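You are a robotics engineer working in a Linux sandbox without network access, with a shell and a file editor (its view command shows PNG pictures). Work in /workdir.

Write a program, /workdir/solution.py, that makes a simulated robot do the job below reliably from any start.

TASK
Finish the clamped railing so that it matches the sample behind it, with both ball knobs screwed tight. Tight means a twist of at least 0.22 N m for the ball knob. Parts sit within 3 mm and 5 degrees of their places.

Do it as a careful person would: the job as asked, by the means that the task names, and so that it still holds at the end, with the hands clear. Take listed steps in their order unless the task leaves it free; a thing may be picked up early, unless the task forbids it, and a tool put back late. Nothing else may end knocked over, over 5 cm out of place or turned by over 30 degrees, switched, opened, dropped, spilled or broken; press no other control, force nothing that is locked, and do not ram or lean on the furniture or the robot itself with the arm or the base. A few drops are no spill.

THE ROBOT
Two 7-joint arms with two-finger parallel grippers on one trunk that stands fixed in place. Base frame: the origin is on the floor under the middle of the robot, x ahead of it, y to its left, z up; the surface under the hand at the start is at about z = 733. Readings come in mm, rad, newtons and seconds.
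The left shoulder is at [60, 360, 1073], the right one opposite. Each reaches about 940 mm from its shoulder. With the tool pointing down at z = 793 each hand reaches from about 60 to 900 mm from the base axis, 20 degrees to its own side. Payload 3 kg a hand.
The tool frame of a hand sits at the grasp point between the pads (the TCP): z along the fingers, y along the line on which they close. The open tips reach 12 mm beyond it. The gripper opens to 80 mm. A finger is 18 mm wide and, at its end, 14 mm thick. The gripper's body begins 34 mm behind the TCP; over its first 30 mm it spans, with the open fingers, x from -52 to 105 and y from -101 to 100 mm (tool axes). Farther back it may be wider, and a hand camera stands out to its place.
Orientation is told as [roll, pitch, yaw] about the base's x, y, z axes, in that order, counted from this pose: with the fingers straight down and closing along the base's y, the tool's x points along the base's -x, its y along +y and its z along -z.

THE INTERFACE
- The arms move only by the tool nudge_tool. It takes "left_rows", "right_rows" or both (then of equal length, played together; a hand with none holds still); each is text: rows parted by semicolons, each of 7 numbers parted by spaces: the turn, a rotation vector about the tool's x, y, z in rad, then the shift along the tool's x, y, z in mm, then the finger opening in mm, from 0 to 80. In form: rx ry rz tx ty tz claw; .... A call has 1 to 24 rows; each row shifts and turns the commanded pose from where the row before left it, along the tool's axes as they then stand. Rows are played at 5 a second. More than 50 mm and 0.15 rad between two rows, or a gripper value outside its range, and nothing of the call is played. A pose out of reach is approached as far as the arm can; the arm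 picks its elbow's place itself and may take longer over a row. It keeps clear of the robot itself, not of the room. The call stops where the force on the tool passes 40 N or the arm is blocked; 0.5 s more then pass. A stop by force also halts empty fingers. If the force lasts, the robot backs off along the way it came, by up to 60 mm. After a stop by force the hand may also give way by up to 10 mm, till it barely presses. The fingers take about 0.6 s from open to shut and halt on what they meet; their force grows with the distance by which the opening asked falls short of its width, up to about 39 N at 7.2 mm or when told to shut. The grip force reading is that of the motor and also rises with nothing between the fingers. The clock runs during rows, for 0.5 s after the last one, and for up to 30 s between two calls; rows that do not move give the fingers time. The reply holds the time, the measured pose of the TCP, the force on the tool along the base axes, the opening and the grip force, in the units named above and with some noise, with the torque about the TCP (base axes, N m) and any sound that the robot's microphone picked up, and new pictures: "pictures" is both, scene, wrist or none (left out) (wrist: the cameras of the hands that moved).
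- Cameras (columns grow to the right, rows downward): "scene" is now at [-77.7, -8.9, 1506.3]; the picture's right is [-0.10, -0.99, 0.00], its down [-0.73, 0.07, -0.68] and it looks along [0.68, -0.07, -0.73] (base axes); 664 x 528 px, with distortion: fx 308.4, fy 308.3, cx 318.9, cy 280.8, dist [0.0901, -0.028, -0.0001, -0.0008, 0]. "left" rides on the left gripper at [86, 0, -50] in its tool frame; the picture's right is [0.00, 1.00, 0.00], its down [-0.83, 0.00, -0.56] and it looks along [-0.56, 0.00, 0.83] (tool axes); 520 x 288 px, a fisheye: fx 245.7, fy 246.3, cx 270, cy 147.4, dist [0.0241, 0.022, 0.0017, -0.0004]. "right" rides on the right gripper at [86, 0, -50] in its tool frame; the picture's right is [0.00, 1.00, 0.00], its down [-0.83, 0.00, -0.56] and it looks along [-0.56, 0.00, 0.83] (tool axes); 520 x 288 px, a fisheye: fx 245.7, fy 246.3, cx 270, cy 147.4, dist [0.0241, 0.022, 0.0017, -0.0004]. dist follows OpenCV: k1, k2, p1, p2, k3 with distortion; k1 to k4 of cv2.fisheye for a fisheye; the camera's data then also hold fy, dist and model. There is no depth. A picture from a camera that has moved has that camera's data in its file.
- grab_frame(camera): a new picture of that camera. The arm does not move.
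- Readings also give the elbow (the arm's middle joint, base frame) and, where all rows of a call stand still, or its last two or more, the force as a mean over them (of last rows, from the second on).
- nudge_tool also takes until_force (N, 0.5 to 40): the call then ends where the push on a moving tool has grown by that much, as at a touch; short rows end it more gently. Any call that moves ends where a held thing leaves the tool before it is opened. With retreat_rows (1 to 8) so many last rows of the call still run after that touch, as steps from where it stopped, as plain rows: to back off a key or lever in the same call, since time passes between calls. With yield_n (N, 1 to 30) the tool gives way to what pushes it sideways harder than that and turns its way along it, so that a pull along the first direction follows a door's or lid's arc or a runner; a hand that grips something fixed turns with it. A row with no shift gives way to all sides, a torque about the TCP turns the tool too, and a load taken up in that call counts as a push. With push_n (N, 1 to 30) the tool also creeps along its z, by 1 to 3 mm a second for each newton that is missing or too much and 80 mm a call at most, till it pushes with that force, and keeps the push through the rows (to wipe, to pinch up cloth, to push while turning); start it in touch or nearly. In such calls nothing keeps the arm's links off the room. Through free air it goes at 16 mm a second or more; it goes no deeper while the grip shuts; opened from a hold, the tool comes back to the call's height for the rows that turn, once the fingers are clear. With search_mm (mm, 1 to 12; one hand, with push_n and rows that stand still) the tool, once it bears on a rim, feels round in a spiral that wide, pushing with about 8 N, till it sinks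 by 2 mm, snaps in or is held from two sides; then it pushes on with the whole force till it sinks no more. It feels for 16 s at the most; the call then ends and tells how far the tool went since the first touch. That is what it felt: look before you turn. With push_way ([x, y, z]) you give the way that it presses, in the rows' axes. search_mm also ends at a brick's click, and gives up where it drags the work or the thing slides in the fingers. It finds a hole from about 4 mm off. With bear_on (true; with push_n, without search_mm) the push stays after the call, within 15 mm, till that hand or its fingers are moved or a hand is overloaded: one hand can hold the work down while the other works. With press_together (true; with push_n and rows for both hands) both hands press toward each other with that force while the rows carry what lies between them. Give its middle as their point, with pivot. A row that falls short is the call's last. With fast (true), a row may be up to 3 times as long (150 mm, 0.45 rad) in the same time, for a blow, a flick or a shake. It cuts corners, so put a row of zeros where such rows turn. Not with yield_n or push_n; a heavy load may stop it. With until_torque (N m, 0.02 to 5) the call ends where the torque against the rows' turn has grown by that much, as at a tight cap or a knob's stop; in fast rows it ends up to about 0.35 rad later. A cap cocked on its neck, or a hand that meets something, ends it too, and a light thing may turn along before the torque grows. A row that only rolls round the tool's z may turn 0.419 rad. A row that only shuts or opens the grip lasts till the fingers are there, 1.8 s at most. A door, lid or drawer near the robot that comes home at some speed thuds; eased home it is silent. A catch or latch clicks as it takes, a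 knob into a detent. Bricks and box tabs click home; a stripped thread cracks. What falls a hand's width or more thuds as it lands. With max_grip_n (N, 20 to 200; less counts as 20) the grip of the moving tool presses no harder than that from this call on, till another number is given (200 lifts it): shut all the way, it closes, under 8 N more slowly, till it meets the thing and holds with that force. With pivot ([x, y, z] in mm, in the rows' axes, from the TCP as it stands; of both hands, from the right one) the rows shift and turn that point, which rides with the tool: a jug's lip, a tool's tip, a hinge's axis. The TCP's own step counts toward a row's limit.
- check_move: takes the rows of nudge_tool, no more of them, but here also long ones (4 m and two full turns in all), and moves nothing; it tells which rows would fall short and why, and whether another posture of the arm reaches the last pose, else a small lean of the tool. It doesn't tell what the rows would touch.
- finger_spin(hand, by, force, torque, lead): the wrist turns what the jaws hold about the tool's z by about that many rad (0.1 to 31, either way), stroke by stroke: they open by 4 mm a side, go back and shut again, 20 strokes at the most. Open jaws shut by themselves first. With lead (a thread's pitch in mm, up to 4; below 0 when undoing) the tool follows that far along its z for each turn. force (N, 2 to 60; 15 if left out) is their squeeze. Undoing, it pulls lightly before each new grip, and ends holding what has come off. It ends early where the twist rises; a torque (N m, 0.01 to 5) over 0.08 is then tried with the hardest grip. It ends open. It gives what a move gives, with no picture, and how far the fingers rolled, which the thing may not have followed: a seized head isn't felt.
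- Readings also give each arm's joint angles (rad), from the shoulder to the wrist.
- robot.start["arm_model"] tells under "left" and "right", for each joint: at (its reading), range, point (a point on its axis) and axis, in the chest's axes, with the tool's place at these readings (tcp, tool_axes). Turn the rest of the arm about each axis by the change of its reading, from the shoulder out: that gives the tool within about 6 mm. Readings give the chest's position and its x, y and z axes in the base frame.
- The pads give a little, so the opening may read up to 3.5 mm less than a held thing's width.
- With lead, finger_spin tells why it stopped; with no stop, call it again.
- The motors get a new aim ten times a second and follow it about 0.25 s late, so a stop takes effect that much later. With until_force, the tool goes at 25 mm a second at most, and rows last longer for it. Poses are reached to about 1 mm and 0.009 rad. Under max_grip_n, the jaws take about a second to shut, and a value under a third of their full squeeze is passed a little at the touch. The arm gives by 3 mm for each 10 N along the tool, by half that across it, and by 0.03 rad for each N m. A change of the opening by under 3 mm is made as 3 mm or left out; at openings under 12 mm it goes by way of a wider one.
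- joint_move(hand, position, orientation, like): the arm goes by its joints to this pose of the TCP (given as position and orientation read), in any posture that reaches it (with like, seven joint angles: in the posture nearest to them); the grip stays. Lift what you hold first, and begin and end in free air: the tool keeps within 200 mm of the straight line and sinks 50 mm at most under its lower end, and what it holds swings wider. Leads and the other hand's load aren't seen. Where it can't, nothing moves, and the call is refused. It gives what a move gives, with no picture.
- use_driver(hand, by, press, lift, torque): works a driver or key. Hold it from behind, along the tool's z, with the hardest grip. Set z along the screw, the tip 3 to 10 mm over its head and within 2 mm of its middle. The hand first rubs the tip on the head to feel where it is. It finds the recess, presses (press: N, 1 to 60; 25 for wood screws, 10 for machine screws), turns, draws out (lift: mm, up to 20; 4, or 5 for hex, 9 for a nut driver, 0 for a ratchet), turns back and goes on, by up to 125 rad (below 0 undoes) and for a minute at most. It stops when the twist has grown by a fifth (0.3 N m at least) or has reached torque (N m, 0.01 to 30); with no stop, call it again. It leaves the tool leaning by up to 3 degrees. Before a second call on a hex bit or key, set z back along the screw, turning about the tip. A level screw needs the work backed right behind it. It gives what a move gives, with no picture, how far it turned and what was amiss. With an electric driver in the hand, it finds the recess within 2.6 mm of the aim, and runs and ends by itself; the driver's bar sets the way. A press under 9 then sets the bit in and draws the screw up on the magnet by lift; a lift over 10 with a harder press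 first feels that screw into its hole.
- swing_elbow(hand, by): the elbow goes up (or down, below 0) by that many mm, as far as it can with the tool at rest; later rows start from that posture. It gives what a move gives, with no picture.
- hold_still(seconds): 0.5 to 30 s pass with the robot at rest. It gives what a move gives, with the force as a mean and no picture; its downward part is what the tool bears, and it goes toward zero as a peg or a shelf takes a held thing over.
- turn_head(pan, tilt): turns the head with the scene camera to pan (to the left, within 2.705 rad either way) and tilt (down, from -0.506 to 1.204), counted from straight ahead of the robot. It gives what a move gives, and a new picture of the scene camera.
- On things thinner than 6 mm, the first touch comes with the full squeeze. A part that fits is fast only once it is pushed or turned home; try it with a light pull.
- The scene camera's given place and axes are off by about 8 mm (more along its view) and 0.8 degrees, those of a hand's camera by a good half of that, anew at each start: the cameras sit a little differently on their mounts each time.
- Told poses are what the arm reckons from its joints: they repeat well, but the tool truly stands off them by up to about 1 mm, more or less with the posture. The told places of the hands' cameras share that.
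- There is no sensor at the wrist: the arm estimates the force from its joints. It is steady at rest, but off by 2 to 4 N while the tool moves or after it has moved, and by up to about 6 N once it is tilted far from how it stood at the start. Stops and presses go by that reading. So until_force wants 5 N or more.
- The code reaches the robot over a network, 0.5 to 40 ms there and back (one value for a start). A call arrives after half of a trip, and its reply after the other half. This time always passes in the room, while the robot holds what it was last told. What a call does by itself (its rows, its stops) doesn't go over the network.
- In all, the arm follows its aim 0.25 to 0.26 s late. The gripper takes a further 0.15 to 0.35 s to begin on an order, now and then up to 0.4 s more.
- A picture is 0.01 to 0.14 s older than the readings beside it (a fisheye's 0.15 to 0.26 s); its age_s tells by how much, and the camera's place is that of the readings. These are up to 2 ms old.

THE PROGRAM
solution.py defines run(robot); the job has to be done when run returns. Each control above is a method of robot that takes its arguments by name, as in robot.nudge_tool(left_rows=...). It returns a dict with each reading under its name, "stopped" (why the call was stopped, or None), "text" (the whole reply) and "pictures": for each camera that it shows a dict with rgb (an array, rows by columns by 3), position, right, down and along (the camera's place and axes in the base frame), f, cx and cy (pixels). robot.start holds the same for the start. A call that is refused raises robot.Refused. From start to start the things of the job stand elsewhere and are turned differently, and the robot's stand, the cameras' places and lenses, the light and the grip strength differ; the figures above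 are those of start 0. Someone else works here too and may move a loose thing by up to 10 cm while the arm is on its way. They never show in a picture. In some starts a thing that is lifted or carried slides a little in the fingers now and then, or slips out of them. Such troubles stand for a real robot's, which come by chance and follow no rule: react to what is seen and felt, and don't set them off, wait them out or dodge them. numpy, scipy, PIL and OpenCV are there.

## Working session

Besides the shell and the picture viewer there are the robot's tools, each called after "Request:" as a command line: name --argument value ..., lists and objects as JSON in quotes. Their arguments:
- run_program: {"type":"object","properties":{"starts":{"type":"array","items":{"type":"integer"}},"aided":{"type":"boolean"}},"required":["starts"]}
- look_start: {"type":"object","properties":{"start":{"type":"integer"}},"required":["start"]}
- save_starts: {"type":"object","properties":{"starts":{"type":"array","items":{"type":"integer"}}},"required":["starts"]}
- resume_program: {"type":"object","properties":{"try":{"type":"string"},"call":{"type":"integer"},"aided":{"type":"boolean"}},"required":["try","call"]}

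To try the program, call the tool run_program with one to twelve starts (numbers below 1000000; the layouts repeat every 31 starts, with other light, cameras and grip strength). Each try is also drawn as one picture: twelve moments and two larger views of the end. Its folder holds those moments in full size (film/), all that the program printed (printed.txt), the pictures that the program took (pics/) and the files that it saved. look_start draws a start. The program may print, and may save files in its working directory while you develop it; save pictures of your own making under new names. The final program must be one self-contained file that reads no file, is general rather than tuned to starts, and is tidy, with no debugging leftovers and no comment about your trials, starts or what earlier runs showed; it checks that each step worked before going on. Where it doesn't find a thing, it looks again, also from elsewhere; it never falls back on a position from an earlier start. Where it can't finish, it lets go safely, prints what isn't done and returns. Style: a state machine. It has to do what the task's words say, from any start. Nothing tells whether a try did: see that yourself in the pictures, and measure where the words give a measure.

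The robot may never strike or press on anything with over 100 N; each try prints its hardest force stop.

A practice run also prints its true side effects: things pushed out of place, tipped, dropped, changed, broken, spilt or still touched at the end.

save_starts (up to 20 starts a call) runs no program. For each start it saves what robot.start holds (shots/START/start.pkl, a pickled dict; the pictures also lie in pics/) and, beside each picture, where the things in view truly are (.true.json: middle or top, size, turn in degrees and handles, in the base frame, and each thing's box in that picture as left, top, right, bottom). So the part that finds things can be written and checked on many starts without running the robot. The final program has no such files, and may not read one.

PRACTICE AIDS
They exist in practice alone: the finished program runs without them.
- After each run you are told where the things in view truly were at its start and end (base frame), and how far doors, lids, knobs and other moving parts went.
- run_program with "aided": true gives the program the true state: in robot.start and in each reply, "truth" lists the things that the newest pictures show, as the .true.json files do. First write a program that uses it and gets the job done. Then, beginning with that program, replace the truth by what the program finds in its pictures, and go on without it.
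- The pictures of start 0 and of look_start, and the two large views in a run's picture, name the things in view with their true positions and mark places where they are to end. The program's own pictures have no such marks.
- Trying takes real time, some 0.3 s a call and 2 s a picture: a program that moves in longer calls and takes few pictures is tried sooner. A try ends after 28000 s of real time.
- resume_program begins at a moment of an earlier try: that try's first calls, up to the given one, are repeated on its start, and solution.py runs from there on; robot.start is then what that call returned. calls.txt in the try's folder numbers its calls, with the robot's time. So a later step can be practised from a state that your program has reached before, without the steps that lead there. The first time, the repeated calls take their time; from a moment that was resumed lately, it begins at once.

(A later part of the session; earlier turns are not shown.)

```bash
cd /workdir; cat dev/src/05*.py dev/src/07*.py
```

```text
# ---------------------------------------------------------------- room to move in

LINK_GAP = 6.0


class Terrain:
    """The heights of things over the table, once for each of several margins round them."""
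    MARGINS = np.array([1, 2.5, 4, 7, 12, 20, 35])
    CORNER, CELLS = np.array([200, -1000]), np.array([1000, 1900])

    def __init__(self, things):
        self.boxes = solids(things)
        self.heights = np.full((len(self.MARGINS), *self.CELLS), 15, np.uint16)
        ring = yawed(np.linspace(0, 2 * np.pi, 16, endpoint=False))[:, :2, 0]
        corners = [carried(t.pose, piece.corners) for t in things for piece in t.shape.pieces]
        for points in sorted(corners, key=lambda c: c[:, 2].max()):
            foot = cv2.convexHull((points[:, :2] - self.CORNER).astype(np.float32))
            for margin, layer in zip(self.MARGINS, self.heights):
                wide = (foot + (margin - 0.5) * ring).reshape(-1, 2)[:, ::-1]
                height = 10 * max(points[:, 2].max() - TABLE + margin, 1.5)
                cv2.fillConvexPoly(layer, cv2.convexHull(np.round(wide * 8).astype(np.int32)), height, shift=3)

    def room(self, clouds):
        """The widest margin that each cloud of points keeps from the things; 0 where it touches."""
        cells = np.clip(np.round(clouds[..., :2] - self.CORNER).astype(np.int32), 0, self.CELLS - 1)
        index = (cells[..., 0] * self.CELLS[1] + cells[..., 1]).reshape(-1, clouds.shape[-2])
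        heights = 10 * (clouds[..., 2] - TABLE).reshape(index.shape)
        room, left = np.zeros(len(index)), np.arange(len(index))
        for margin, layer in zip(self.MARGINS, self.heights):
            left = left[(heights[left] > layer.ravel()[index[left]]).all(1)]
            room[left] = margin
        return room.reshape(clouds.shape[:-2])

    def link_room(self, links):
        """How far the balls that stand for an arm's links keep from the things and the table."""
        room = links[..., 2] - TABLE
        for box, half in zip(*self.boxes):
            if box[2, 3] + np.abs(box[2, :3]) @ half > links[..., 2].min(initial=np.inf) - 100:
                outside = np.maximum(np.abs((links - place(box)) @ axes(box)) - half, 0)
                room = np.minimum(room, np.linalg.norm(outside, axis=-1))
        return (room - Arm.BALLS[:, -1]).min(-1)


# ---------------------------------------------------------------- an arm

class Arm:
    """Predicts the postures that the arm takes when its tool is led along a path."""
    NEUTRAL = np.array([0, -0.2, 0, 2.2, 0, 1.15, 0])
    STRETCHED_ELBOW = 0.62
    # Offsets from the wrist toward the elbow, the bulge of the forearm, the tool's axis and its tip; radius.
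    BALLS = np.array([(384, 0, 0, 0, 65), (300, 0, 0, 0, 62), (230, 0, 0, 0, 60), (170, 25, 0, 0, 58), (110, 65, 0, 0, 48),
                      (55, 82, 0, 0, 46), (0, 85, 0, 0, 54), (0, 40, 0, 0, 52), (0, 0, 0, 0, 52), (0, 0, 44, 0, 50),
                      (0, 0, 88, -40, 48), (0, 0, 88, 10, 50), (0, 0, 88, 60, 48)])

    def __init__(self, model, chest):
        self.zero, self.limits = np.array(model["at"]), np.array(model["range"])
        self.limits[3, 0] = self.STRETCHED_ELBOW
        self.points = carried(chest, np.array(model["point"]))
        self.axes = unit(np.array(model["axis"]) @ axes(chest).T)
        self.tool = chest @ pose(model["tcp"], np.array(model["tool_axes"]).T)
        self.skews = np.cross(np.eye(3), self.axes[:, None])
        self.shoulder = self.points[0]
        self.neutral = np.append(self.NEUTRAL[:6], self.limits[6].mean())
        tool, _, joint_axes = self.forward(self.neutral[None])
        self.middle_yaw = np.arctan2(-tool[0, 1, 0], -tool[0, 0, 0])
        self.yaw_signs = np.sign(joint_axes[0, [0, 6], 2])

    def forward(self, joints):
        """Tool poses, and a point on and the direction of each joint's axis."""
        rotation, shift = np.tile(np.eye(3), (len(joints), 1, 1)), np.zeros((len(joints), 3))
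        points, directions = np.empty((2, len(joints), 7, 3))
        angles = (joints - self.zero).T[:, :, None, None]
        for k, (skew, sine, cosine) in enumerate(zip(self.skews, np.sin(angles), np.cos(angles))):
            points[:, k], directions[:, k] = rotation @ self.points[k] + shift, rotation @ self.axes[k]
            rotation = rotation @ (np.eye(3) + sine * skew + (1 - cosine) * (skew @ skew))
            shift = points[:, k] - rotation @ self.points[k]
        return pose(shift, rotation) @ self.tool, points, directions

    def approach(self, joints, goals, rounds):
        """Least joint motion toward the goal poses; also gives how far off they remain, in mm."""
        for _ in range(rounds):
            tools, points, directions = self.forward(joints)
            twist = np.cross(axes(tools), axes(goals), axis=1).sum(2) / 2
            error = np.concatenate([(place(goals) - place(tools)) / 1000, twist], 1)
            slopes = np.concatenate([np.cross(directions, place(tools)[:, None] - points) / 1000, directions], 2)
            damped = np.swapaxes(slopes, 1, 2) @ slopes + 2e-5 * np.eye(6)
            step = (slopes @ np.linalg.solve(damped, error[..., None]))[..., 0]
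            joints = joints + step / np.maximum(1, np.abs(step).max(1, keepdims=True) / 0.35)
        return joints, np.linalg.norm(error * [1000, 1000, 1000, 200, 200, 200], axis=1)

    def slack(self, joints):
        return np.minimum(joints - self.limits[:, 0], self.limits[:, 1] - joints).min(-1)

    def links(self, joints):
        """The middles of the balls that stand for the forearm and the wrist."""
        tools, points, directions = self.forward(joints)
        wrist, tip, side = points[:, 5], tools[:, :3, 2], np.sign(self.shoulder[1])
        ways = [side * directions[:, 4], -side * directions[:, 5], unit(np.cross(tip, np.cross(place(tools) - wrist, tip))), tip]
        return wrist[:, None] + self.BALLS[:, :4] @ np.stack(ways, 1)

    def bearing(self, positions):
        return np.arctan2(positions[..., 1] - self.shoulder[1], positions[..., 0] - self.shoulder[0])

    def course(self, tools):
        """Poses as position, lean from straight down, and yaw within the wrist's range."""
        lean = shortest_turn(-UP, tools[..., :3, 2])
        level = turn(-lean) @ axes(tools)
        middle = self.middle_yaw + self.bearing(place(tools))
        yaw = middle + wrapped(np.arctan2(-level[..., 1, 0], -level[..., 0, 0]) - middle)
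        return np.concatenate([place(tools), lean[..., :2], yaw[..., None]], -1)

    def rough_yaw(self, joints, course):
        """The tool's yaw as the wrist's joints tell it, which says on which side of its range the wrist is."""
        return self.middle_yaw + self.bearing(course) + self.yaw_signs[1] * (joints[6] - self.neutral[6] + joints[4])

    @staticmethod
    def poses(course):
        lean = np.concatenate([course[..., 3:5], 0 * course[..., :1]], -1)
        return pose(course[..., :3], turn(lean) @ yawed(course[..., 5]) @ TOOL_DOWN)

    def drawn_in(self, course, height):
        """About the same yaw with the tool straight down at an easy reach, where it can roll freely."""
        out = course[..., :2] - self.shoulder[:2]
        easy = course.copy()
        easy[..., :2] = self.shoulder[:2] + unit(out) * np.clip(np.linalg.norm(out, axis=-1, keepdims=True), 400, 620)
        middle = self.middle_yaw + self.bearing(course)
        easy[..., 2], easy[..., 3:5], easy[..., 5] = height, 0, np.clip(course[..., 5], middle - 2.6, middle + 2.6)
        return easy

    def solve(self, tools):
        """Postures for poses, as reached from the neutral one, and their slack (below 0: out of reach)."""
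        goal = self.course(tools)
        easy, bearing = self.drawn_in(goal, 1000), self.bearing(goal)
        joints = np.tile(self.neutral, (len(goal), 1))
        joints[:, [0, 6]] += self.yaw_signs * np.stack([bearing, easy[:, 5] - bearing - self.middle_yaw], 1)
        for share in np.linspace(0, 1, 7):
            joints, _ = self.approach(joints, self.poses(easy + share * (goal - easy)), 2)
        joints, miss = self.approach(joints, tools, 4)
        return joints, np.where(miss < 1, self.slack(joints), -1)

    def follow(self, joints, path):
        """The postures along a path, or None where the arm cannot keep to it."""
        least, postures = min(0.02, self.slack(joints) - 0.03), [joints[None]]
        for goal in path:
            posture, miss = self.approach(postures[-1], goal[None], 3)
            if miss[0] > 3 or self.slack(posture[0]) < least or np.abs(posture - postures[-1]).max() > 0.5:
                return None
            postures.append(posture)
        return np.concatenate(postures[1:])


def steps_along(corners, stride, twist):
    """A course through some corners, cut into steps of at most stride mm and twist rad."""
    steps = []
    for a, b in zip(corners, corners[1:]):
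        spin = np.linalg.norm(b[3:5] - a[3:5]) + abs(b[5] - a[5])
        count = int(np.ceil(max(np.linalg.norm(b[:3] - a[:3]) / stride, spin / twist)))
        steps += [a + (b - a) * k / count for k in range(1, count + 1)]
    return np.array(steps or corners[-1:])


def clear_of_arm(links, tools, other_arm):
    """Whether an arm's links and hand keep away from the points along the other arm."""
    own = np.concatenate([links, carried(tools, np.array([[0, -60, -60], [0, 60, -60], [60, 0, -40]]))], 1)
    return np.linalg.norm(own[:, :, None] - other_arm, axis=-1).min((1, 2)) > 170


def find_route(arm, joints, start, goal, cloud, terrain, other_arm, pace):
    """The shortest of some ways up, over and down that the arm can follow with room all round."""
    first, last = arm.course(start), arm.course(goal)
    first[5] += 2 * np.pi * np.round((arm.rough_yaw(joints, first) - first[5]) / (2 * np.pi))
    lowest = max(first[2], last[2])

    def raised(course, height):
        return np.concatenate([course[:2], [max(height, course[2])], course[3:]])

    ways = [[first, last]]
    for height in [lowest, lowest + 40] + [h for h in (920, 1000, 1070, 1130, 1200) if h > lowest + 60]:
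        for up, down in itertools.product((height, first[2] + 40, 0), (height, last[2] + 40, 0)):
            ends = raised(first, min(up, height)), raised(last, min(down, height))
            easy = arm.drawn_in(first, height), arm.drawn_in(last, height)
            ways += [[first, ends[0], *middle, ends[1], last] for middle in ([], easy[:1], easy[1:], easy)]
    distinct = {np.round(steps_along(way, 60, 0.3), 1).tobytes(): way for way in ways}
    fallback = None
    for way in sorted(distinct.values(), key=lambda way: len(steps_along(way, 20, 0.06))):
        fine = steps_along(way, 16, 0.08)
        passing = np.minimum(*(np.abs((fine - end) * [1, 1, 0, 200, 200, 200]).max(1) for end in (first, last)))
        clouds = carried(arm.poses(fine), cloud)
        room = np.minimum(terrain.room(clouds), clouds[..., 2].min(1) - TABLE)
        if (room < np.minimum(7, passing / 4 - 1)).any():
            continue
        roomy = (room >= np.minimum(20, passing / 4 - 1)).all()
        if fallback is not None and not roomy:
            continue
        path = arm.poses(steps_along(way, *pace))
        postures = arm.follow(joints, path)
        if postures is None:
            continue
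        links = arm.links(postures)
        if (terrain.link_room(links) > LINK_GAP).all() and clear_of_arm(links, path, other_arm)[len(path) // 8:].all():
            if roomy:
                return path
            fallback = path
    return fallback
# ---------------------------------------------------------------- the robot

FREE_PACE, LOADED_PACE, SLOW_PACE = (40, 0.13), (28, 0.1), (10, 0.05)


class Rig:
    """Keeps the readings and the commanded poses, and turns paths into rows."""
    HIGH = 1140.0

    def __init__(self, robot):
        self.robot, self.readings = robot, dict(robot.start)
        chest = pose(self.readings["chest position"], np.array(self.readings["chest axes"]).T)
        self.arms = {hand: Arm(self.readings["arm_model"][hand], chest) for hand in HANDS}
        self.cameras = {name: Camera(np.repeat([5, 0.009] if name in HANDS else [10, 0.015], 3))
                        for name in HANDS + ("scene",)}
        self.aims = {hand: self.tool(hand) for hand in HANDS}
        self.openings = {hand: min(self.width(hand), 80) for hand in HANDS}
        pictures = self.readings["pictures"]
        self.mounts = {hand: inverse(self.tool(hand)) @ told_pose(pictures[hand]) for hand in HANDS}
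        for name, picture in pictures.items():
            self.view(name, picture)

    def call(self, control, **arguments):
        try:
            reply = getattr(self.robot, control)(**arguments)
        except self.robot.Refused as refusal:
            raise Setback(f"{control} was refused: {refusal}") from None
        self.readings.update(reply)
        return reply

    def tool(self, hand):
        rotation = Rotation.from_euler("xyz", self.readings[f"{hand}_orientation"]).as_matrix()
        return pose(self.readings[f"{hand}_position"], rotation @ TOOL_DOWN)

    def joints(self, hand):
        return np.array(self.readings[f"{hand}_joint angles"], float)

    def width(self, hand):
        return self.readings[f"{hand}_gripper_width"]

    def force(self, hand):
        return np.array(self.readings[f"{hand}_contact_force"], float)

    def other_arm(self, hand):
        """Points along the arm and across the hand that is not this one."""
        other = other_hand(hand)
        across = carried(self.tool(other), np.array([[0, -60, -60], [0, 60, -60], [60, 0, -40]]))
        return np.concatenate([self.arms[other].links(self.joints(other)[None])[0], across])

    def view(self, name, picture):
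        boxes = [hand_boxes(self.tool(hand), self.width(hand)) for hand in HANDS]
        for hand in set(HANDS) - {name}:
            arm = self.arms[hand]
            links = arm.links(self.joints(hand)[None])[0]
            links = np.concatenate([links, np.linspace(arm.shoulder, links[0], 4)[:-1]])
            boxes += [(pose(links), np.full((len(links), 3), 65.0)),
                      (self.tool(hand)[None] @ pose([70, 0, -60]), np.array([[40.0, 18, 28]]))]
        told = self.tool(name) @ self.mounts[name] if name in HANDS else told_pose(picture)
        return View(picture, told, self.cameras[name], joined(*boxes))

    def look(self, name):
        return self.view(name, self.call("grab_frame", camera=name)["pictures"][name])

    def settle_aim(self, hand, aim):
        """The commanded pose cannot be far from the measured one; after a stop it is not known otherwise."""
        tool = self.tool(hand)
        gap = inverse(tool) @ aim
        shift, spin = place(gap), turn_vector(axes(gap))
        believed = np.linalg.norm(shift) < 2.5 and np.linalg.norm(spin) < 0.02
        self.aims[hand] = tool @ pose(np.clip(shift, -0.8, 0.8), turn(np.clip(spin, -0.005, 0.005))) if believed else tool

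    def play(self, hand, path, opening=None, **options):
        """Leads the tool through some poses and lets it come to rest; gives why it stopped, if it did."""
        if opening is not None:
            self.openings[hand] = float(np.clip(opening, 0, 80))
        path = list(path)
        path += [path[-1] if path else self.aims[hand]] * 2
        while path:
            part, path = path[:24], path[24:]
            steps = inverse(np.array([self.aims[hand]] + part[:-1])) @ np.array(part)
            rows = "; ".join(" ".join(f"{x:.5f}" for x in (*spin, *shift, self.openings[hand]))
                             for spin, shift in zip(turn_vector(axes(steps)), place(steps)))
            stopped = self.call("nudge_tool", **{f"{hand}_rows": rows}, **options)["stopped"]
            self.settle_aim(hand, self.tool(hand) if stopped else part[-1])
            if stopped:
                return stopped
        return None

    def glide(self, hand, goal, pace=SLOW_PACE, **options):
        """A straight move; gives why it stopped, if it did."""
        start = self.aims[hand]
        shift, spin = place(goal) - place(start), turn_vector(axes(goal) @ axes(start).T)
        count = int(np.ceil(max(np.linalg.norm(shift) / pace[0], np.linalg.norm(spin) / pace[1], 1)))
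        shares = np.arange(1, count + 1)[:, None] / count
        return self.play(hand, pose(place(start) + shares * shift, turn(shares * spin) @ axes(start)), **options)

    def grip(self, hand, *openings):
        """Moves only the fingers, through these openings."""
        self.openings[hand] = float(np.clip(openings[-1], 0, 80))
        rows = "; ".join(f"0 0 0 0 0 0 {opening:.1f}" for opening in np.clip(openings + openings[-1:] * 3, 0, 80))
        self.call("nudge_tool", **{f"{hand}_rows": rows})

    def holding(self, hand):
        return self.openings[hand] == 0 and self.width(hand) > 7

    def miss(self, hand, goal):
        """How far the tool is from a pose, with 0.01 rad counted as 1 mm."""
        gap = inverse(goal) @ self.tool(hand)
        return max(np.linalg.norm(place(gap)), 100 * np.linalg.norm(turn_vector(axes(gap))))

    def facing(self, hand, goal):
        """A pose high over the table, and the easy posture for it in which the whole arm faces a goal."""
        arm = self.arms[hand]
        high = arm.poses(arm.drawn_in(arm.course(goal), self.HIGH))
        return high, arm.solve(high[None])[0][0]

    def swing(self, hand, goal, joints):
        """Goes by the joints to a pose high over the table."""
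        angles = Rotation.from_matrix(axes(goal) @ TOOL_DOWN).as_euler("xyz")
        self.call("joint_move", hand=hand, position=place(goal).tolist(), orientation=angles.tolist(), like=joints.tolist())
        self.settle_aim(hand, goal)

    def route(self, hand, goal, terrain, load=None, opening=None, start=None):
        cloud = hand_cloud(hand, self.width(hand))
        if opening is not None:
            cloud = np.concatenate([cloud, finger_cloud(opening)])
        if load is not None:
            cloud = np.concatenate([cloud, load])
        tool, joints = start or (self.aims[hand], self.joints(hand))
        return find_route(self.arms[hand], joints, tool, goal, cloud, terrain,
                          self.other_arm(hand), FREE_PACE if load is None else LOADED_PACE)

    def reaches(self, hand, stops, terrain, load=None, opening=None, start=None):
        """Whether there is a route to the first of some poses, and the arm can go straight on through the others."""
        arm = self.arms[hand]
        last_stretch = arm.poses(steps_along(arm.course(np.array(stops)), *SLOW_PACE))
        if not terrain.room(carried(last_stretch, body_cloud(hand))).all():
            return False
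        path = self.route(hand, stops[0], terrain, load, opening, start)
        if path is None:
            return False
        postures = arm.follow(start[1] if start else self.joints(hand), np.concatenate([path, last_stretch]))
        return postures is not None and (terrain.link_room(arm.links(postures)) > LINK_GAP).all()

    def travel(self, hand, goal, terrain, load=None, opening=None):
        """Takes the hand, and the points of its load, to a pose through free air; False if there is no way."""
        path = self.route(hand, goal, terrain, load, opening)
        if path is None:
            return False
        stopped = self.play(hand, path, opening)
        if not stopped and 2 < self.miss(hand, goal) < 40:
            stopped = self.glide(hand, goal)
        if stopped or self.miss(hand, goal) > 4:
            raise Setback(f"the {hand} hand did not get there: {stopped or 'it fell short'}")
        return True

    def rest_pose(self, hand):
        arm = self.arms[hand]
        side = np.sign(arm.shoulder[1])
        return arm.poses(np.array([arm.shoulder[0] + 330, arm.shoulder[1] + side * 230, self.HIGH, 0, 0, side * 0.3]))

    def park(self, hand, terrain):
        """Takes a hand to its side of the table, and the arm to an easy posture."""
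        rest, arm = self.rest_pose(hand), self.arms[hand]
        easy = arm.solve(rest[None])[0][0]
        if self.miss(hand, rest) > 5 and not self.travel(hand, rest, terrain, opening=80):
            high = arm.course(self.aims[hand])
            high[:3] = arm.drawn_in(high, 1180)[:3]
            self.glide(hand, shifted(self.aims[hand], 60 * UP), until_force=15)
            self.glide(hand, arm.poses(high), LOADED_PACE)
        if np.abs(self.joints(hand) - easy).max() > 0.25 and place(self.tool(hand))[2] > self.HIGH - 40:
            self.swing(hand, rest, easy)
        if self.miss(hand, rest) > 30:
            raise Setback(f"the {hand} hand did not get back to its side")

    def viewpoints(self, hand, points, distance, terrain, boxes, merit):
        """Tool poses from which a hand's camera sees some points, best first; merit(cameras) adds to their scores."""
        arm, target = self.arms[hand], points.mean(0)
        leans = [(0, 0)] + [size * yawed(a)[:2, 0] for size in (0.3, 0.6) for a in np.arange(6) * np.pi / 3]
        course = np.array([[0, 0, 0, *lean, yaw] for lean in leans for yaw in np.arange(12) * np.pi / 6])
        rotations = axes(arm.poses(course))
        sight = rotations @ unit(np.array([-0.46, 0, 0.89]))
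        ranges = distance * np.array([1, 1.25, 1.55, 1.9])[:, None, None]
        tools = pose(target - ranges * sight - rotations @ place(HAND_CAMERA), rotations).reshape(-1, 4, 4)
        tools = tools[(place(tools)[:, 0] > 300) & (terrain.room(carried(tools, hand_cloud(hand, 80)[::2])) >= 20)
                      & (place(tools)[:, 2] > TABLE + 90)]
        if len(tools):
            joints, slack = arm.solve(tools)
            links = arm.links(joints)
            tools = tools[(slack > 0.15) & (terrain.link_room(links) > 25) & clear_of_arm(links, tools, self.other_arm(hand))]
        if not len(tools):
            return tools
        cameras = tools @ HAND_CAMERA
        x, y, z = np.moveaxis(carried(inverse(cameras), points), -1, 0)
        seen = (np.abs(np.arctan2(x, np.hypot(y, z))) < 0.85) & (np.abs(np.arctan2(y, z) + 0.08) < 0.43)
        seen &= ~hidden(place(cameras)[:, None], points, boxes)
        score = 4 * seen.mean(1) - 1.5 * np.log(np.linalg.norm(place(cameras) - target, axis=1) / distance)
        score -= 0.5 * angle_between(tools[:, :3, 2], -UP)
        score -= np.linalg.norm((arm.course(tools) - arm.course(self.aims[hand])) * [1, 1, 1, 200, 200, 150], axis=1) / 900
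        return tools[np.argsort(-score - merit(cameras))]

    def look_at(self, hand, points, distance, terrain, boxes, merit):
        """A picture of some points by a hand's camera, or None if the hand finds no place for it."""
        for tool in self.viewpoints(hand, points, distance, terrain, boxes, merit)[:6]:
            if self.travel(hand, tool, terrain, opening=80):
                return self.look(hand)
        return None
```

```bash
cd /workdir; cat dev/src/06*.py
```

```text
# ---------------------------------------------------------------- ways to grip a part

@dataclass(eq=False)
class Grip:
    """The tool's pose in a part's axes, the width between the pads, and how much this grip is liked."""
    tool: np.ndarray
    width: float
    merit: float
    pitch: float
    along: float
    skew: float = 0.0


def skewing(along, skew):
    """A turn of a lying part about the upright through a place on its axis."""
    return pose(along * UP, turn([skew, 0, 0])) @ pose(-along * UP)


def clear_of_body(shape, tool):
    points = carried(inverse(tool), shape.edges[:, 0])
    return not ((points > HAND_BODY[:, :1] - 3) & (points < HAND_BODY[:, 1:] + 3)).all(-1).any()


def grips_on(shape, choices, back=2.0, turns=(0, 180), skews=(0,), to_shape=np.eye(4)):
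    """Grips at places along a part's axis, pitched toward its foot, that keep the hand off the part."""
    grips = []
    for (along, degrees, merit), spin, skew in itertools.product(choices, np.radians(turns), np.radians(skews)):
        pitch = np.radians(degrees)
        square = pose(along * UP, turn([0, -np.pi / 2 - pitch, 0]) @ yawed(np.pi + spin)) @ pose(-back * UP)
        tool = to_shape @ skewing(along, skew) @ square
        if clear_of_body(shape, tool):
            points = carried(inverse(tool), shape.edges[:, 0])
            between = points[(np.abs(points[:, 0]) < 10.5) & (points[:, 2] < 12), 1]
            tool = tool @ pose([0, (between.min() + between.max()) / 2, 0])
            grips.append(Grip(tool, np.ptp(between), merit - back / 15 - abs(skew), pitch, along, skew))
    return grips


def baluster_grips(shape, places):
    """The usual grips on a baluster; for where it lies hemmed in, shallow ones and skew ones that may turn it."""
    crosswise = [(along, degrees, merit - abs(degrees) / 100) for along, merit in places for degrees in range(-30, 31, 15)]
    usual = grips_on(shape, crosswise + [(71, 45, 0), (-71, -45, -0.5), (71, 60, 0), (71, 75, 0), (71, 90, 0.2)])
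    steep = [choice for choice in crosswise if abs(choice[1]) < 20]
    return usual, grips_on(shape, crosswise, 6.0), grips_on(shape, steep, 5.0, skews=(-32, -20, 20, 32))


GRIPS, SPARE_GRIPS, SKEW_GRIPS = {}, {}, {}
GRIPS[VASE], SPARE_GRIPS[VASE], SKEW_GRIPS[VASE] = baluster_grips(VASE, [(-31, 0.3), (0, 0), (36, 0), (71, -0.3), (-71, -0.3)])
GRIPS[BOBBIN], SPARE_GRIPS[BOBBIN], SKEW_GRIPS[BOBBIN] = baluster_grips(BOBBIN, [(0, 0.3), (42, 0), (71, -0.3)])
RIGHTING_GRIPS = grips_on(KNOB, [(0, 65, 0.3)], turns=[0]) + grips_on(KNOB, [(0, 35, 0.3)], turns=[180])
GRIPS[KNOB] = grips_on(KNOB, [(0, degrees, degrees / 180) for degrees in (50, 75, 90)]) + RIGHTING_GRIPS
SPARE_GRIPS[KNOB] = [grip for back in (2.0, 6.0) for grip in grips_on(
    KNOB, [(0, degrees, -1) for degrees in range(-22, 45, 11)], back, range(0, 360, 30))]
GRIPS[RAIL] = grips_on(RAIL, [(along, degrees, -abs(along) / 60 - abs(degrees) / 40)
                              for along in range(-60, 61, 20) for degrees in (0, -10, 10, -20, 20, -30, 30)],
                       to_shape=pose(rotation=np.array([[0, 0, 1], [0, -1, 0], [1, 0, 0]])))
SAME_POSES = {BOBBIN: [pose(), pose(rotation=turn([np.pi, 0, 0]))], RAIL: [pose(), pose(rotation=yawed(np.pi))]}
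GAPS = (2.5, 4, 7, 12)


@dataclass(eq=False)
class Press(Grip):
    """Fingertips set on a lying baluster, or behind its end; width is their opening.

    track is how far it can roll under them, lead how far they gain on it for each mm that it rolls,
    and slides whether they can take it toward its foot and toward its head.
    """
    track: float = 0.0
    lead: float = 1.0
    slides: tuple = (False, False)


FINGERS_DOWN, LEANS = turn([0, -np.pi / 2, 0]), np.arange(-6, 7) / 8


def presses_on(shape, places):
    """The farther the fingers lean, the squarer they have to stand to the baluster; a neck gives most hold for a drag."""
    presses = []
    for (along, radius), (yaw, pitch) in itertools.product(places, grid(np.arange(24) * np.pi / 12, LEANS)):
        neck, askew, across = radius < 10, abs(np.sin(2 * yaw)), abs(np.cos(yaw))
        if abs(pitch) < (0.8 if askew < 0.1 and neck else 0.6 if askew < 0.6 or neck else 0.3):
            tip = pose([radius, 0, along], turn([yaw, 0, 0]) @ turn([0, pitch, 0]) @ FINGERS_DOWN)
            tool = tip @ pose([9 * np.sign(np.round(tip[0, 0], 3)), 0, -12])
            track = 6.5 + 10 * across if pitch else 10 + 6 * across
            drags = neck or (across < 0.3 and radius > 13)
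            merit = neck / 2 - abs(pitch) * (1 + askew)
            presses.append(Press(tool, 0, merit, pitch, along, 0, track, 0.6 if neck else 1, (drags, drags)))
    return [press for press in presses if clear_of_body(shape, press.tool)]


def pushes_on(shape):
    """The back of a finger just behind either end; an open hand reaches farther past what stands beside it."""
    level, pushes = turn([0, -np.arcsin(LYING[shape][1]), 0]), []
    for end, opening, side, skew, pitch in grid((-1, 1), (0, 80), (-1, 1), (-0.25, 0, 0.25), LEANS):
        tip = pose(end * 94 * UP, level @ turn([side * np.pi / 2 + skew, 0, 0]) @ turn([0, pitch, 0]) @ FINGERS_DOWN)
        tool = tip @ pose([0, end * side * (opening / 2 + 14), -7])
        pushes.append(Press(tool, opening, 0.3 - abs(pitch) - 2 * abs(skew), pitch, end * 94, skew, slides=(end > 0, end < 0)))
    return pushes


PRESSES = {VASE: presses_on(VASE, [(-31, 17), (37, 7.5), (68, 13)]) + pushes_on(VASE),
           BOBBIN: presses_on(BOBBIN, [(0, 14), (42, 8), (-42, 8)]) + pushes_on(BOBBIN)}


def fitting_grips(seat):
    """The grips with which a part can be put into its seat."""
    grips, up = GRIPS[seat.shape], seat.local[2, 2]
    if seat.shape is KNOB:
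        return [g for g in grips if g.pitch > 1.5]
    return grips if seat.shape is RAIL else [g for g in grips if up * g.along > 60 and up * g.pitch > 0.5]


def upright(at):
    return np.abs(at[..., 2, 2]) > 0.8


def lying_baluster(part):
    return part.shape in BALUSTERS and not upright(part.pose)


def rolls(part):
    return part.shape in BALUSTERS and abs(part.pose[2, 2]) < 0.25


def spun_level(at):
    """A round part's pose, spun about its axis till its x axis points as far up as it can."""
    return at @ pose(rotation=yawed(np.arctan2(at[..., 2, 1], at[..., 2, 0])))


def spins(shape, at, coarse=False):
    """The turns about its axis by which a grip on a part can be shifted."""
    if not shape.round:
        degrees = [0]
    elif upright(at).all():
        degrees = np.arange(0, 360, 45 if coarse else 10)
    else:
        degrees = [0] if coarse else np.arange(-30, 31, 6)
    return pose(rotation=yawed(np.radians(degrees)))


def off_table(tools):
    """Draws tools back along their fingers, by a few mm at most, till the tips clear the table."""
    tips = carried(tools, grid([-9, 9], [-30, 30], [12]))[..., 2].min(-1)
    back = np.clip((TABLE + 3.5 - tips) / np.maximum(-tools[..., 2, 2], 0.3), 0, 6)
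    return shifted(tools, -back[..., None] * tools[..., :3, 2])


def way_out(tools):
    """The steepest way up in the plane of the pads."""
    return unit(UP - tools[..., :3, 1] * tools[..., 2, 1, None])


def footprint(shape, poses):
    """A part's points, brought down to where anything that stands beside it is met."""
    return carried(poses, shape.cloud) * [1, 1, 0] + (TABLE + 12) * UP


@dataclass
class Hold:
    """A hand at a grip on a part."""
    hand: str
    grip: Grip
    part_pose: np.ndarray
    tool: np.ndarray
    opening: float
    score: float


GOOD, FAIR, POOR = 1.0, 0.5, -1.0


def best_score(holds):
    return max((hold.score for hold in holds), default=-np.inf)


class Planner:
    """Finds holds on parts, and free spots on the table from which a part can be fitted."""
    MOST_FAILURES = 3

    def __init__(self, arms):
        self.arms, self.failed = arms, []

    @staticmethod
    def ease(tools, width, terrain):
        """How far hands may be off before they touch anything, and the opening that allows most."""
        ease, opening = np.zeros(len(tools)), np.zeros(len(tools))
        left = np.flatnonzero((tools[:, 2, 2] < -0.45) & (terrain.room(carried(tools, finger_cloud(width + 5))) > 0))
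        body = carried(tools[left], BODY_CLOUD)
        body_room = np.minimum(terrain.room(body), 2 * (body[..., 2].min(1, initial=np.inf) - TABLE - 2))
        for gap in np.minimum(GAPS, (80 - width) / 2):
            fingers = terrain.room(carried(tools[left], finger_cloud(width + 2 * gap)))
            room = np.minimum(np.minimum(fingers, body_room), gap)
            better = room > ease[left]
            ease[left[better]], opening[left[better]] = room[better], width + 2 * gap
        return ease, opening

    def rate(self, hand, tools, ease, terrain, lift):
        """Scores for tool poses that the arm reaches, also lift mm higher; minus infinity for the others."""
        arm, scores = self.arms[hand], np.full(len(tools), -np.inf)
        ease = np.minimum(ease, terrain.room(carried(tools, BUMPS[hand])))
        left = np.flatnonzero((ease > 0) & (np.linalg.norm(place(tools) - arm.shoulder, axis=1) < 1000))
        if len(left):
            joints, slack = arm.solve(tools[left])
            above, miss = arm.approach(joints, shifted(tools[left], lift * UP), 4)
            slack = np.where(miss < 1, np.minimum(slack, arm.slack(above)), -1)
            room = terrain.link_room(arm.links(joints)) - LINK_GAP
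            good = (slack > 0.04) & (room > 2)
            merit = (np.log(ease[left]) + 0.7 * np.log(np.clip(slack, 0.01, 0.4) / 0.4) + 0.5 * np.log(np.clip(room, 1, 25) / 25)
                     - np.abs(tools[left, 2, 1]) - 0.1 * np.abs(joints[:, [2, 4, 6]]).sum(1))
            scores[left[good]] = merit[good]
        failures = sum(np.abs((tools - tool) * [50, 50, 50, 1]).max((1, 2)) < 20 for who, tool in self.failed if who == hand)
        return np.where(failures < self.MOST_FAILURES, scores - 0.8 * failures, -np.inf)

    def holds(self, shape, at, terrain, grips=None, hands=HANDS, each=1):
        """The best hold or holds of each hand with each grip on a part at a pose, best first."""
        starts = at @ np.array(SAME_POSES.get(shape, [pose()]))
        starts = spun_level(starts) if shape.round else starts
        grips = GRIPS[shape] if grips is None else grips
        poses = (starts[:, None] @ spins(shape, at)).reshape(-1, 4, 4)
        tools = off_table(poses @ np.array([grip.tool for grip in grips])[:, None])
        ease, opening = np.swapaxes([self.ease(t, grip.width, terrain) for t, grip in zip(tools, grips)], 0, 1)
        holds = []
        for hand in hands:
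            scores = self.rate(hand, tools.reshape(-1, 4, 4), ease.ravel(), terrain, 35).reshape(ease.shape)
            holds += [Hold(hand, grip, poses[k], tools[g, k], opening[g, k], scores[g, k] + grip.merit)
                      for g, grip in enumerate(grips) for k in np.argsort(-scores[g])[:each] if scores[g, k] > -np.inf]
        return sorted(holds, key=lambda hold: -hold.score)

    def best_at(self, hold, shape, spots, terrain):
        """The best score of a hold's hand and grip on a part at each of some spots."""
        turns = spins(shape, spots, coarse=True)
        tools = off_table(spots[:, None] @ turns @ hold.grip.tool).reshape(-1, 4, 4)
        ease = self.ease(tools, hold.grip.width, terrain)[0]
        return self.rate(hold.hand, tools, ease * (ease >= 4), terrain, 35).reshape(len(spots), -1).max(1)

    def picks(self, part, terrain):
        """The holds on a loose part; the spare ones too where the usual ones are poor."""
        holds = self.holds(part.shape, part.pose, terrain)
        if best_score(holds) < GOOD and part.shape in SPARE_GRIPS and not upright(part.pose):
            holds += self.holds(part.shape, part.pose, terrain, SPARE_GRIPS[part.shape])
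        return sorted(holds, key=lambda hold: -hold.score)

    def all_picks(self, part, terrain):
        """The picks on a loose part; where they are poor, also skew ones, best with room for the part to turn square."""
        holds = self.picks(part, terrain)
        if best_score(holds) <= FAIR and rolls(part):
            for hold in self.holds(part.shape, part.pose, terrain, SKEW_GRIPS[part.shape]):
                square = footprint(part.shape, hold.part_pose @ skewing(hold.grip.along, hold.grip.skew))
                holds.append(hold if terrain.room(square) else replace(hold, score=hold.score - 0.7))
        return sorted(holds, key=lambda hold: -hold.score)

    @staticmethod
    def free_spots(shape, lying, frame, terrain):
        """Resting poses on the table before the frame, with room round the part; and that room."""
        yaws = range(0, 360, 30) if lying else [0] if shape is KNOB else [-30, -15, 0, 15, 30, 150, 165, 180, 195, 210]
        x, y, yaw = grid(np.arange(-400, 401, 40), np.arange(80, 340, 30), np.radians(yaws)).T
        spots = frame @ shifted(resting(shape, x, y, yaw, lying), -place(frame)[2] * UP)
        clouds = footprint(shape, spots)
        room = terrain.room(clouds)
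        local = carried(inverse(frame), clouds)
        free = (room >= 20) & (np.abs(local[..., 0]).max(1) < 470) & (local[..., 1].max(1) < 350)
        return spots[free], room[free]

    def stations(self, part, lying, holds, fits, frame, terrain):
        """Pairs of a hold and a spot to put the part with it, best where one of the fits takes it up again."""
        spots, room = self.free_spots(part.shape, lying, frame, terrain)
        if not len(spots):
            return []
        later = np.max([self.best_at(fit, part.shape, spots, terrain) + fit.score for fit in fits] + [0 * room - 20], axis=0)
        later += np.log(room) - np.linalg.norm(place(spots) - place(part.pose), axis=1) / 600
        options, useful = [], []
        for hold in (hold for hold in holds if useful.count(hold.hand) < 4):
            near = np.linalg.norm(place(spots)[:, :2] - self.arms[hold.hand].shoulder[:2], axis=1) < 800
            best = np.argsort(np.where(near, -later, np.inf))[:200]
            scores = self.best_at(hold, part.shape, spots[best], terrain) + later[best] + 3 * hold.score
            options += [(scores[k], hold, spots[best[k]]) for k in np.argsort(-scores)[:12] if scores[k] > -np.inf]
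            useful += [hold.hand] * bool(scores.max() > -np.inf)
        return [option[1:] for option in sorted(options, key=lambda option: -option[0])]

    def way_stations(self, part, holds, fits, frame, terrain):
        """Stations for a part; a toppled knob that no hold stands up is laid where another does."""
        found = self.stations(part, part.shape in BALUSTERS, holds, fits, frame, terrain)
        if found or part.shape is not KNOB:
            return found
        righting = [Hold(hand, grip, part.pose, grip.tool, 80, 0) for hand in HANDS for grip in RIGHTING_GRIPS]
        return self.stations(part, True, holds, righting, frame, terrain)


class Shoving:
    """Plans how fingertips that press on a lying baluster bring it to a better place.

    The baluster slides lengthwise with them, and rolls crosswise by half of their way.
    Its places are cells, counted in steps along and across it.
    """
    CELL, SPAN, COSTS = np.array([[12], [6]]), np.array([26, 14]), np.array([0.04, 0.09])

    def __init__(self, planner, part, terrain):
        self.planner, self.part, self.terrain, self.grips = planner, part, terrain, PRESSES[part.shape]
        self.tools = spun_level(part.pose) @ np.array([grip.tool for grip in self.grips])
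        across = unit(np.cross(part.pose[:3, 2], UP))
        self.ways = self.CELL * np.array([np.cross(UP, across), across])
        self.tracks, self.backs, self.forths = np.array([(press.track, *press.slides) for press in self.grips]).T
        self.clouds = carried(self.tools, np.array([np.concatenate([finger_cloud(p.width), BODY_CLOUD]) for p in self.grips]))
        self.scores = {}

    def moved(self, cell):
        return shifted(self.part.pose, cell @ self.ways)

    def jam(self, cell):
        """How many of the baluster's points would be close to other things."""
        return (self.terrain.room(footprint(self.part.shape, self.moved(cell))[:, None]) < 2.5).sum()

    def presses(self, cell):
        """The score of each hand with each press when the fingertips are at a cell."""
        if cell not in self.scores:
            tools = shifted(self.tools, cell @ self.ways)
            ease = np.minimum(self.terrain.room(self.clouds + cell @ self.ways), 12)
            scores = np.array([self.planner.rate(hand, tools, ease * (ease > 1), self.terrain, 35) for hand in HANDS])
            self.scores[cell] = scores + [grip.merit for grip in self.grips]
        return self.scores[cell]

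    def along(self, path):
        """The fingertips' cells as the baluster goes through some cells in one stroke, and the presses' scores."""
        rolled = path[:, 1] - (path[:, 1].max() + path[:, 1].min()) / 2
        cells = path + rolled[:, None] * [0, 1]
        scores = np.min([self.presses(tuple(cell)) for cell in cells], axis=0)
        slid = np.diff(path[:, 0])
        able = (self.tracks >= np.ptp(rolled) * self.CELL[1]) & (-self.backs <= slid.min()) & (slid.max() <= self.forths)
        return cells, np.where(able, scores, -np.inf)

    def paths(self, least):
        """Chains of cells to where the best pick scores over least, the most worthwhile first."""
        queue, done = [(0.0, True, ((0, 0),))], set()
        while queue:
            cost, going_on, path = heapq.heappop(queue)
            cell = path[-1]
            if not going_on:
                yield np.array(path)
            elif cell not in done:
                done.add(cell)
                score = best_score(self.planner.picks(Thing(self.part.shape, self.moved(cell)), self.terrain))
                if score > least and any(cell):
                    heapq.heappush(queue, (cost + 2 * max(GOOD + 0.5 - score, 0), False, path))
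                for step in itertools.product((-1, 0, 1), repeat=2):
                    beside = (cell[0] + step[0], cell[1] + step[1])
                    if beside not in done and (np.abs(beside) <= self.SPAN).all() and self.jam(beside) <= self.jam(cell):
                        press = self.along(np.array([cell, beside]))[1].max()
                        if press > -np.inf:
                            toil = np.abs(step) @ self.COSTS * (1 + max(GOOD - press, 0) / 2)
                            heapq.heappush(queue, (cost + toil, True, path + (beside,)))

    def strokes(self, path):
        """Holds that go along all of a path, each with the fingers' way from there and the baluster's shift.

        Flat fingertips start short of the baluster's top; an edge, which would squeeze it out there, starts on it.
        """
        cells, scores = self.along(path)
        for h, k in zip(*np.unravel_index(np.argsort(-scores, axis=None)[:10], scores.shape)):
            if scores[h, k] > -np.inf:
                press = self.grips[k]
                start = shifted(self.tools[k], cells[0] @ self.ways * (press.track >= 10))
                yield (Hold(HANDS[h], press, self.part.pose, start, press.width, scores[h, k]),
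                       path[1:] * [1, 1 + press.lead] @ self.ways, path[-1] @ self.ways)

    def first_strokes(self, least):
        """The strokes with which a way to a better place can begin, the best ways and the longest strokes first."""
        tried = set()
        for path in itertools.islice(self.paths(least), 12):
            for count in range(min(len(path), 9), 1, -1):
                if path[:count].tobytes() not in tried:
                    tried.add(path[:count].tobytes())
                    yield from self.strokes(path[:count])
```

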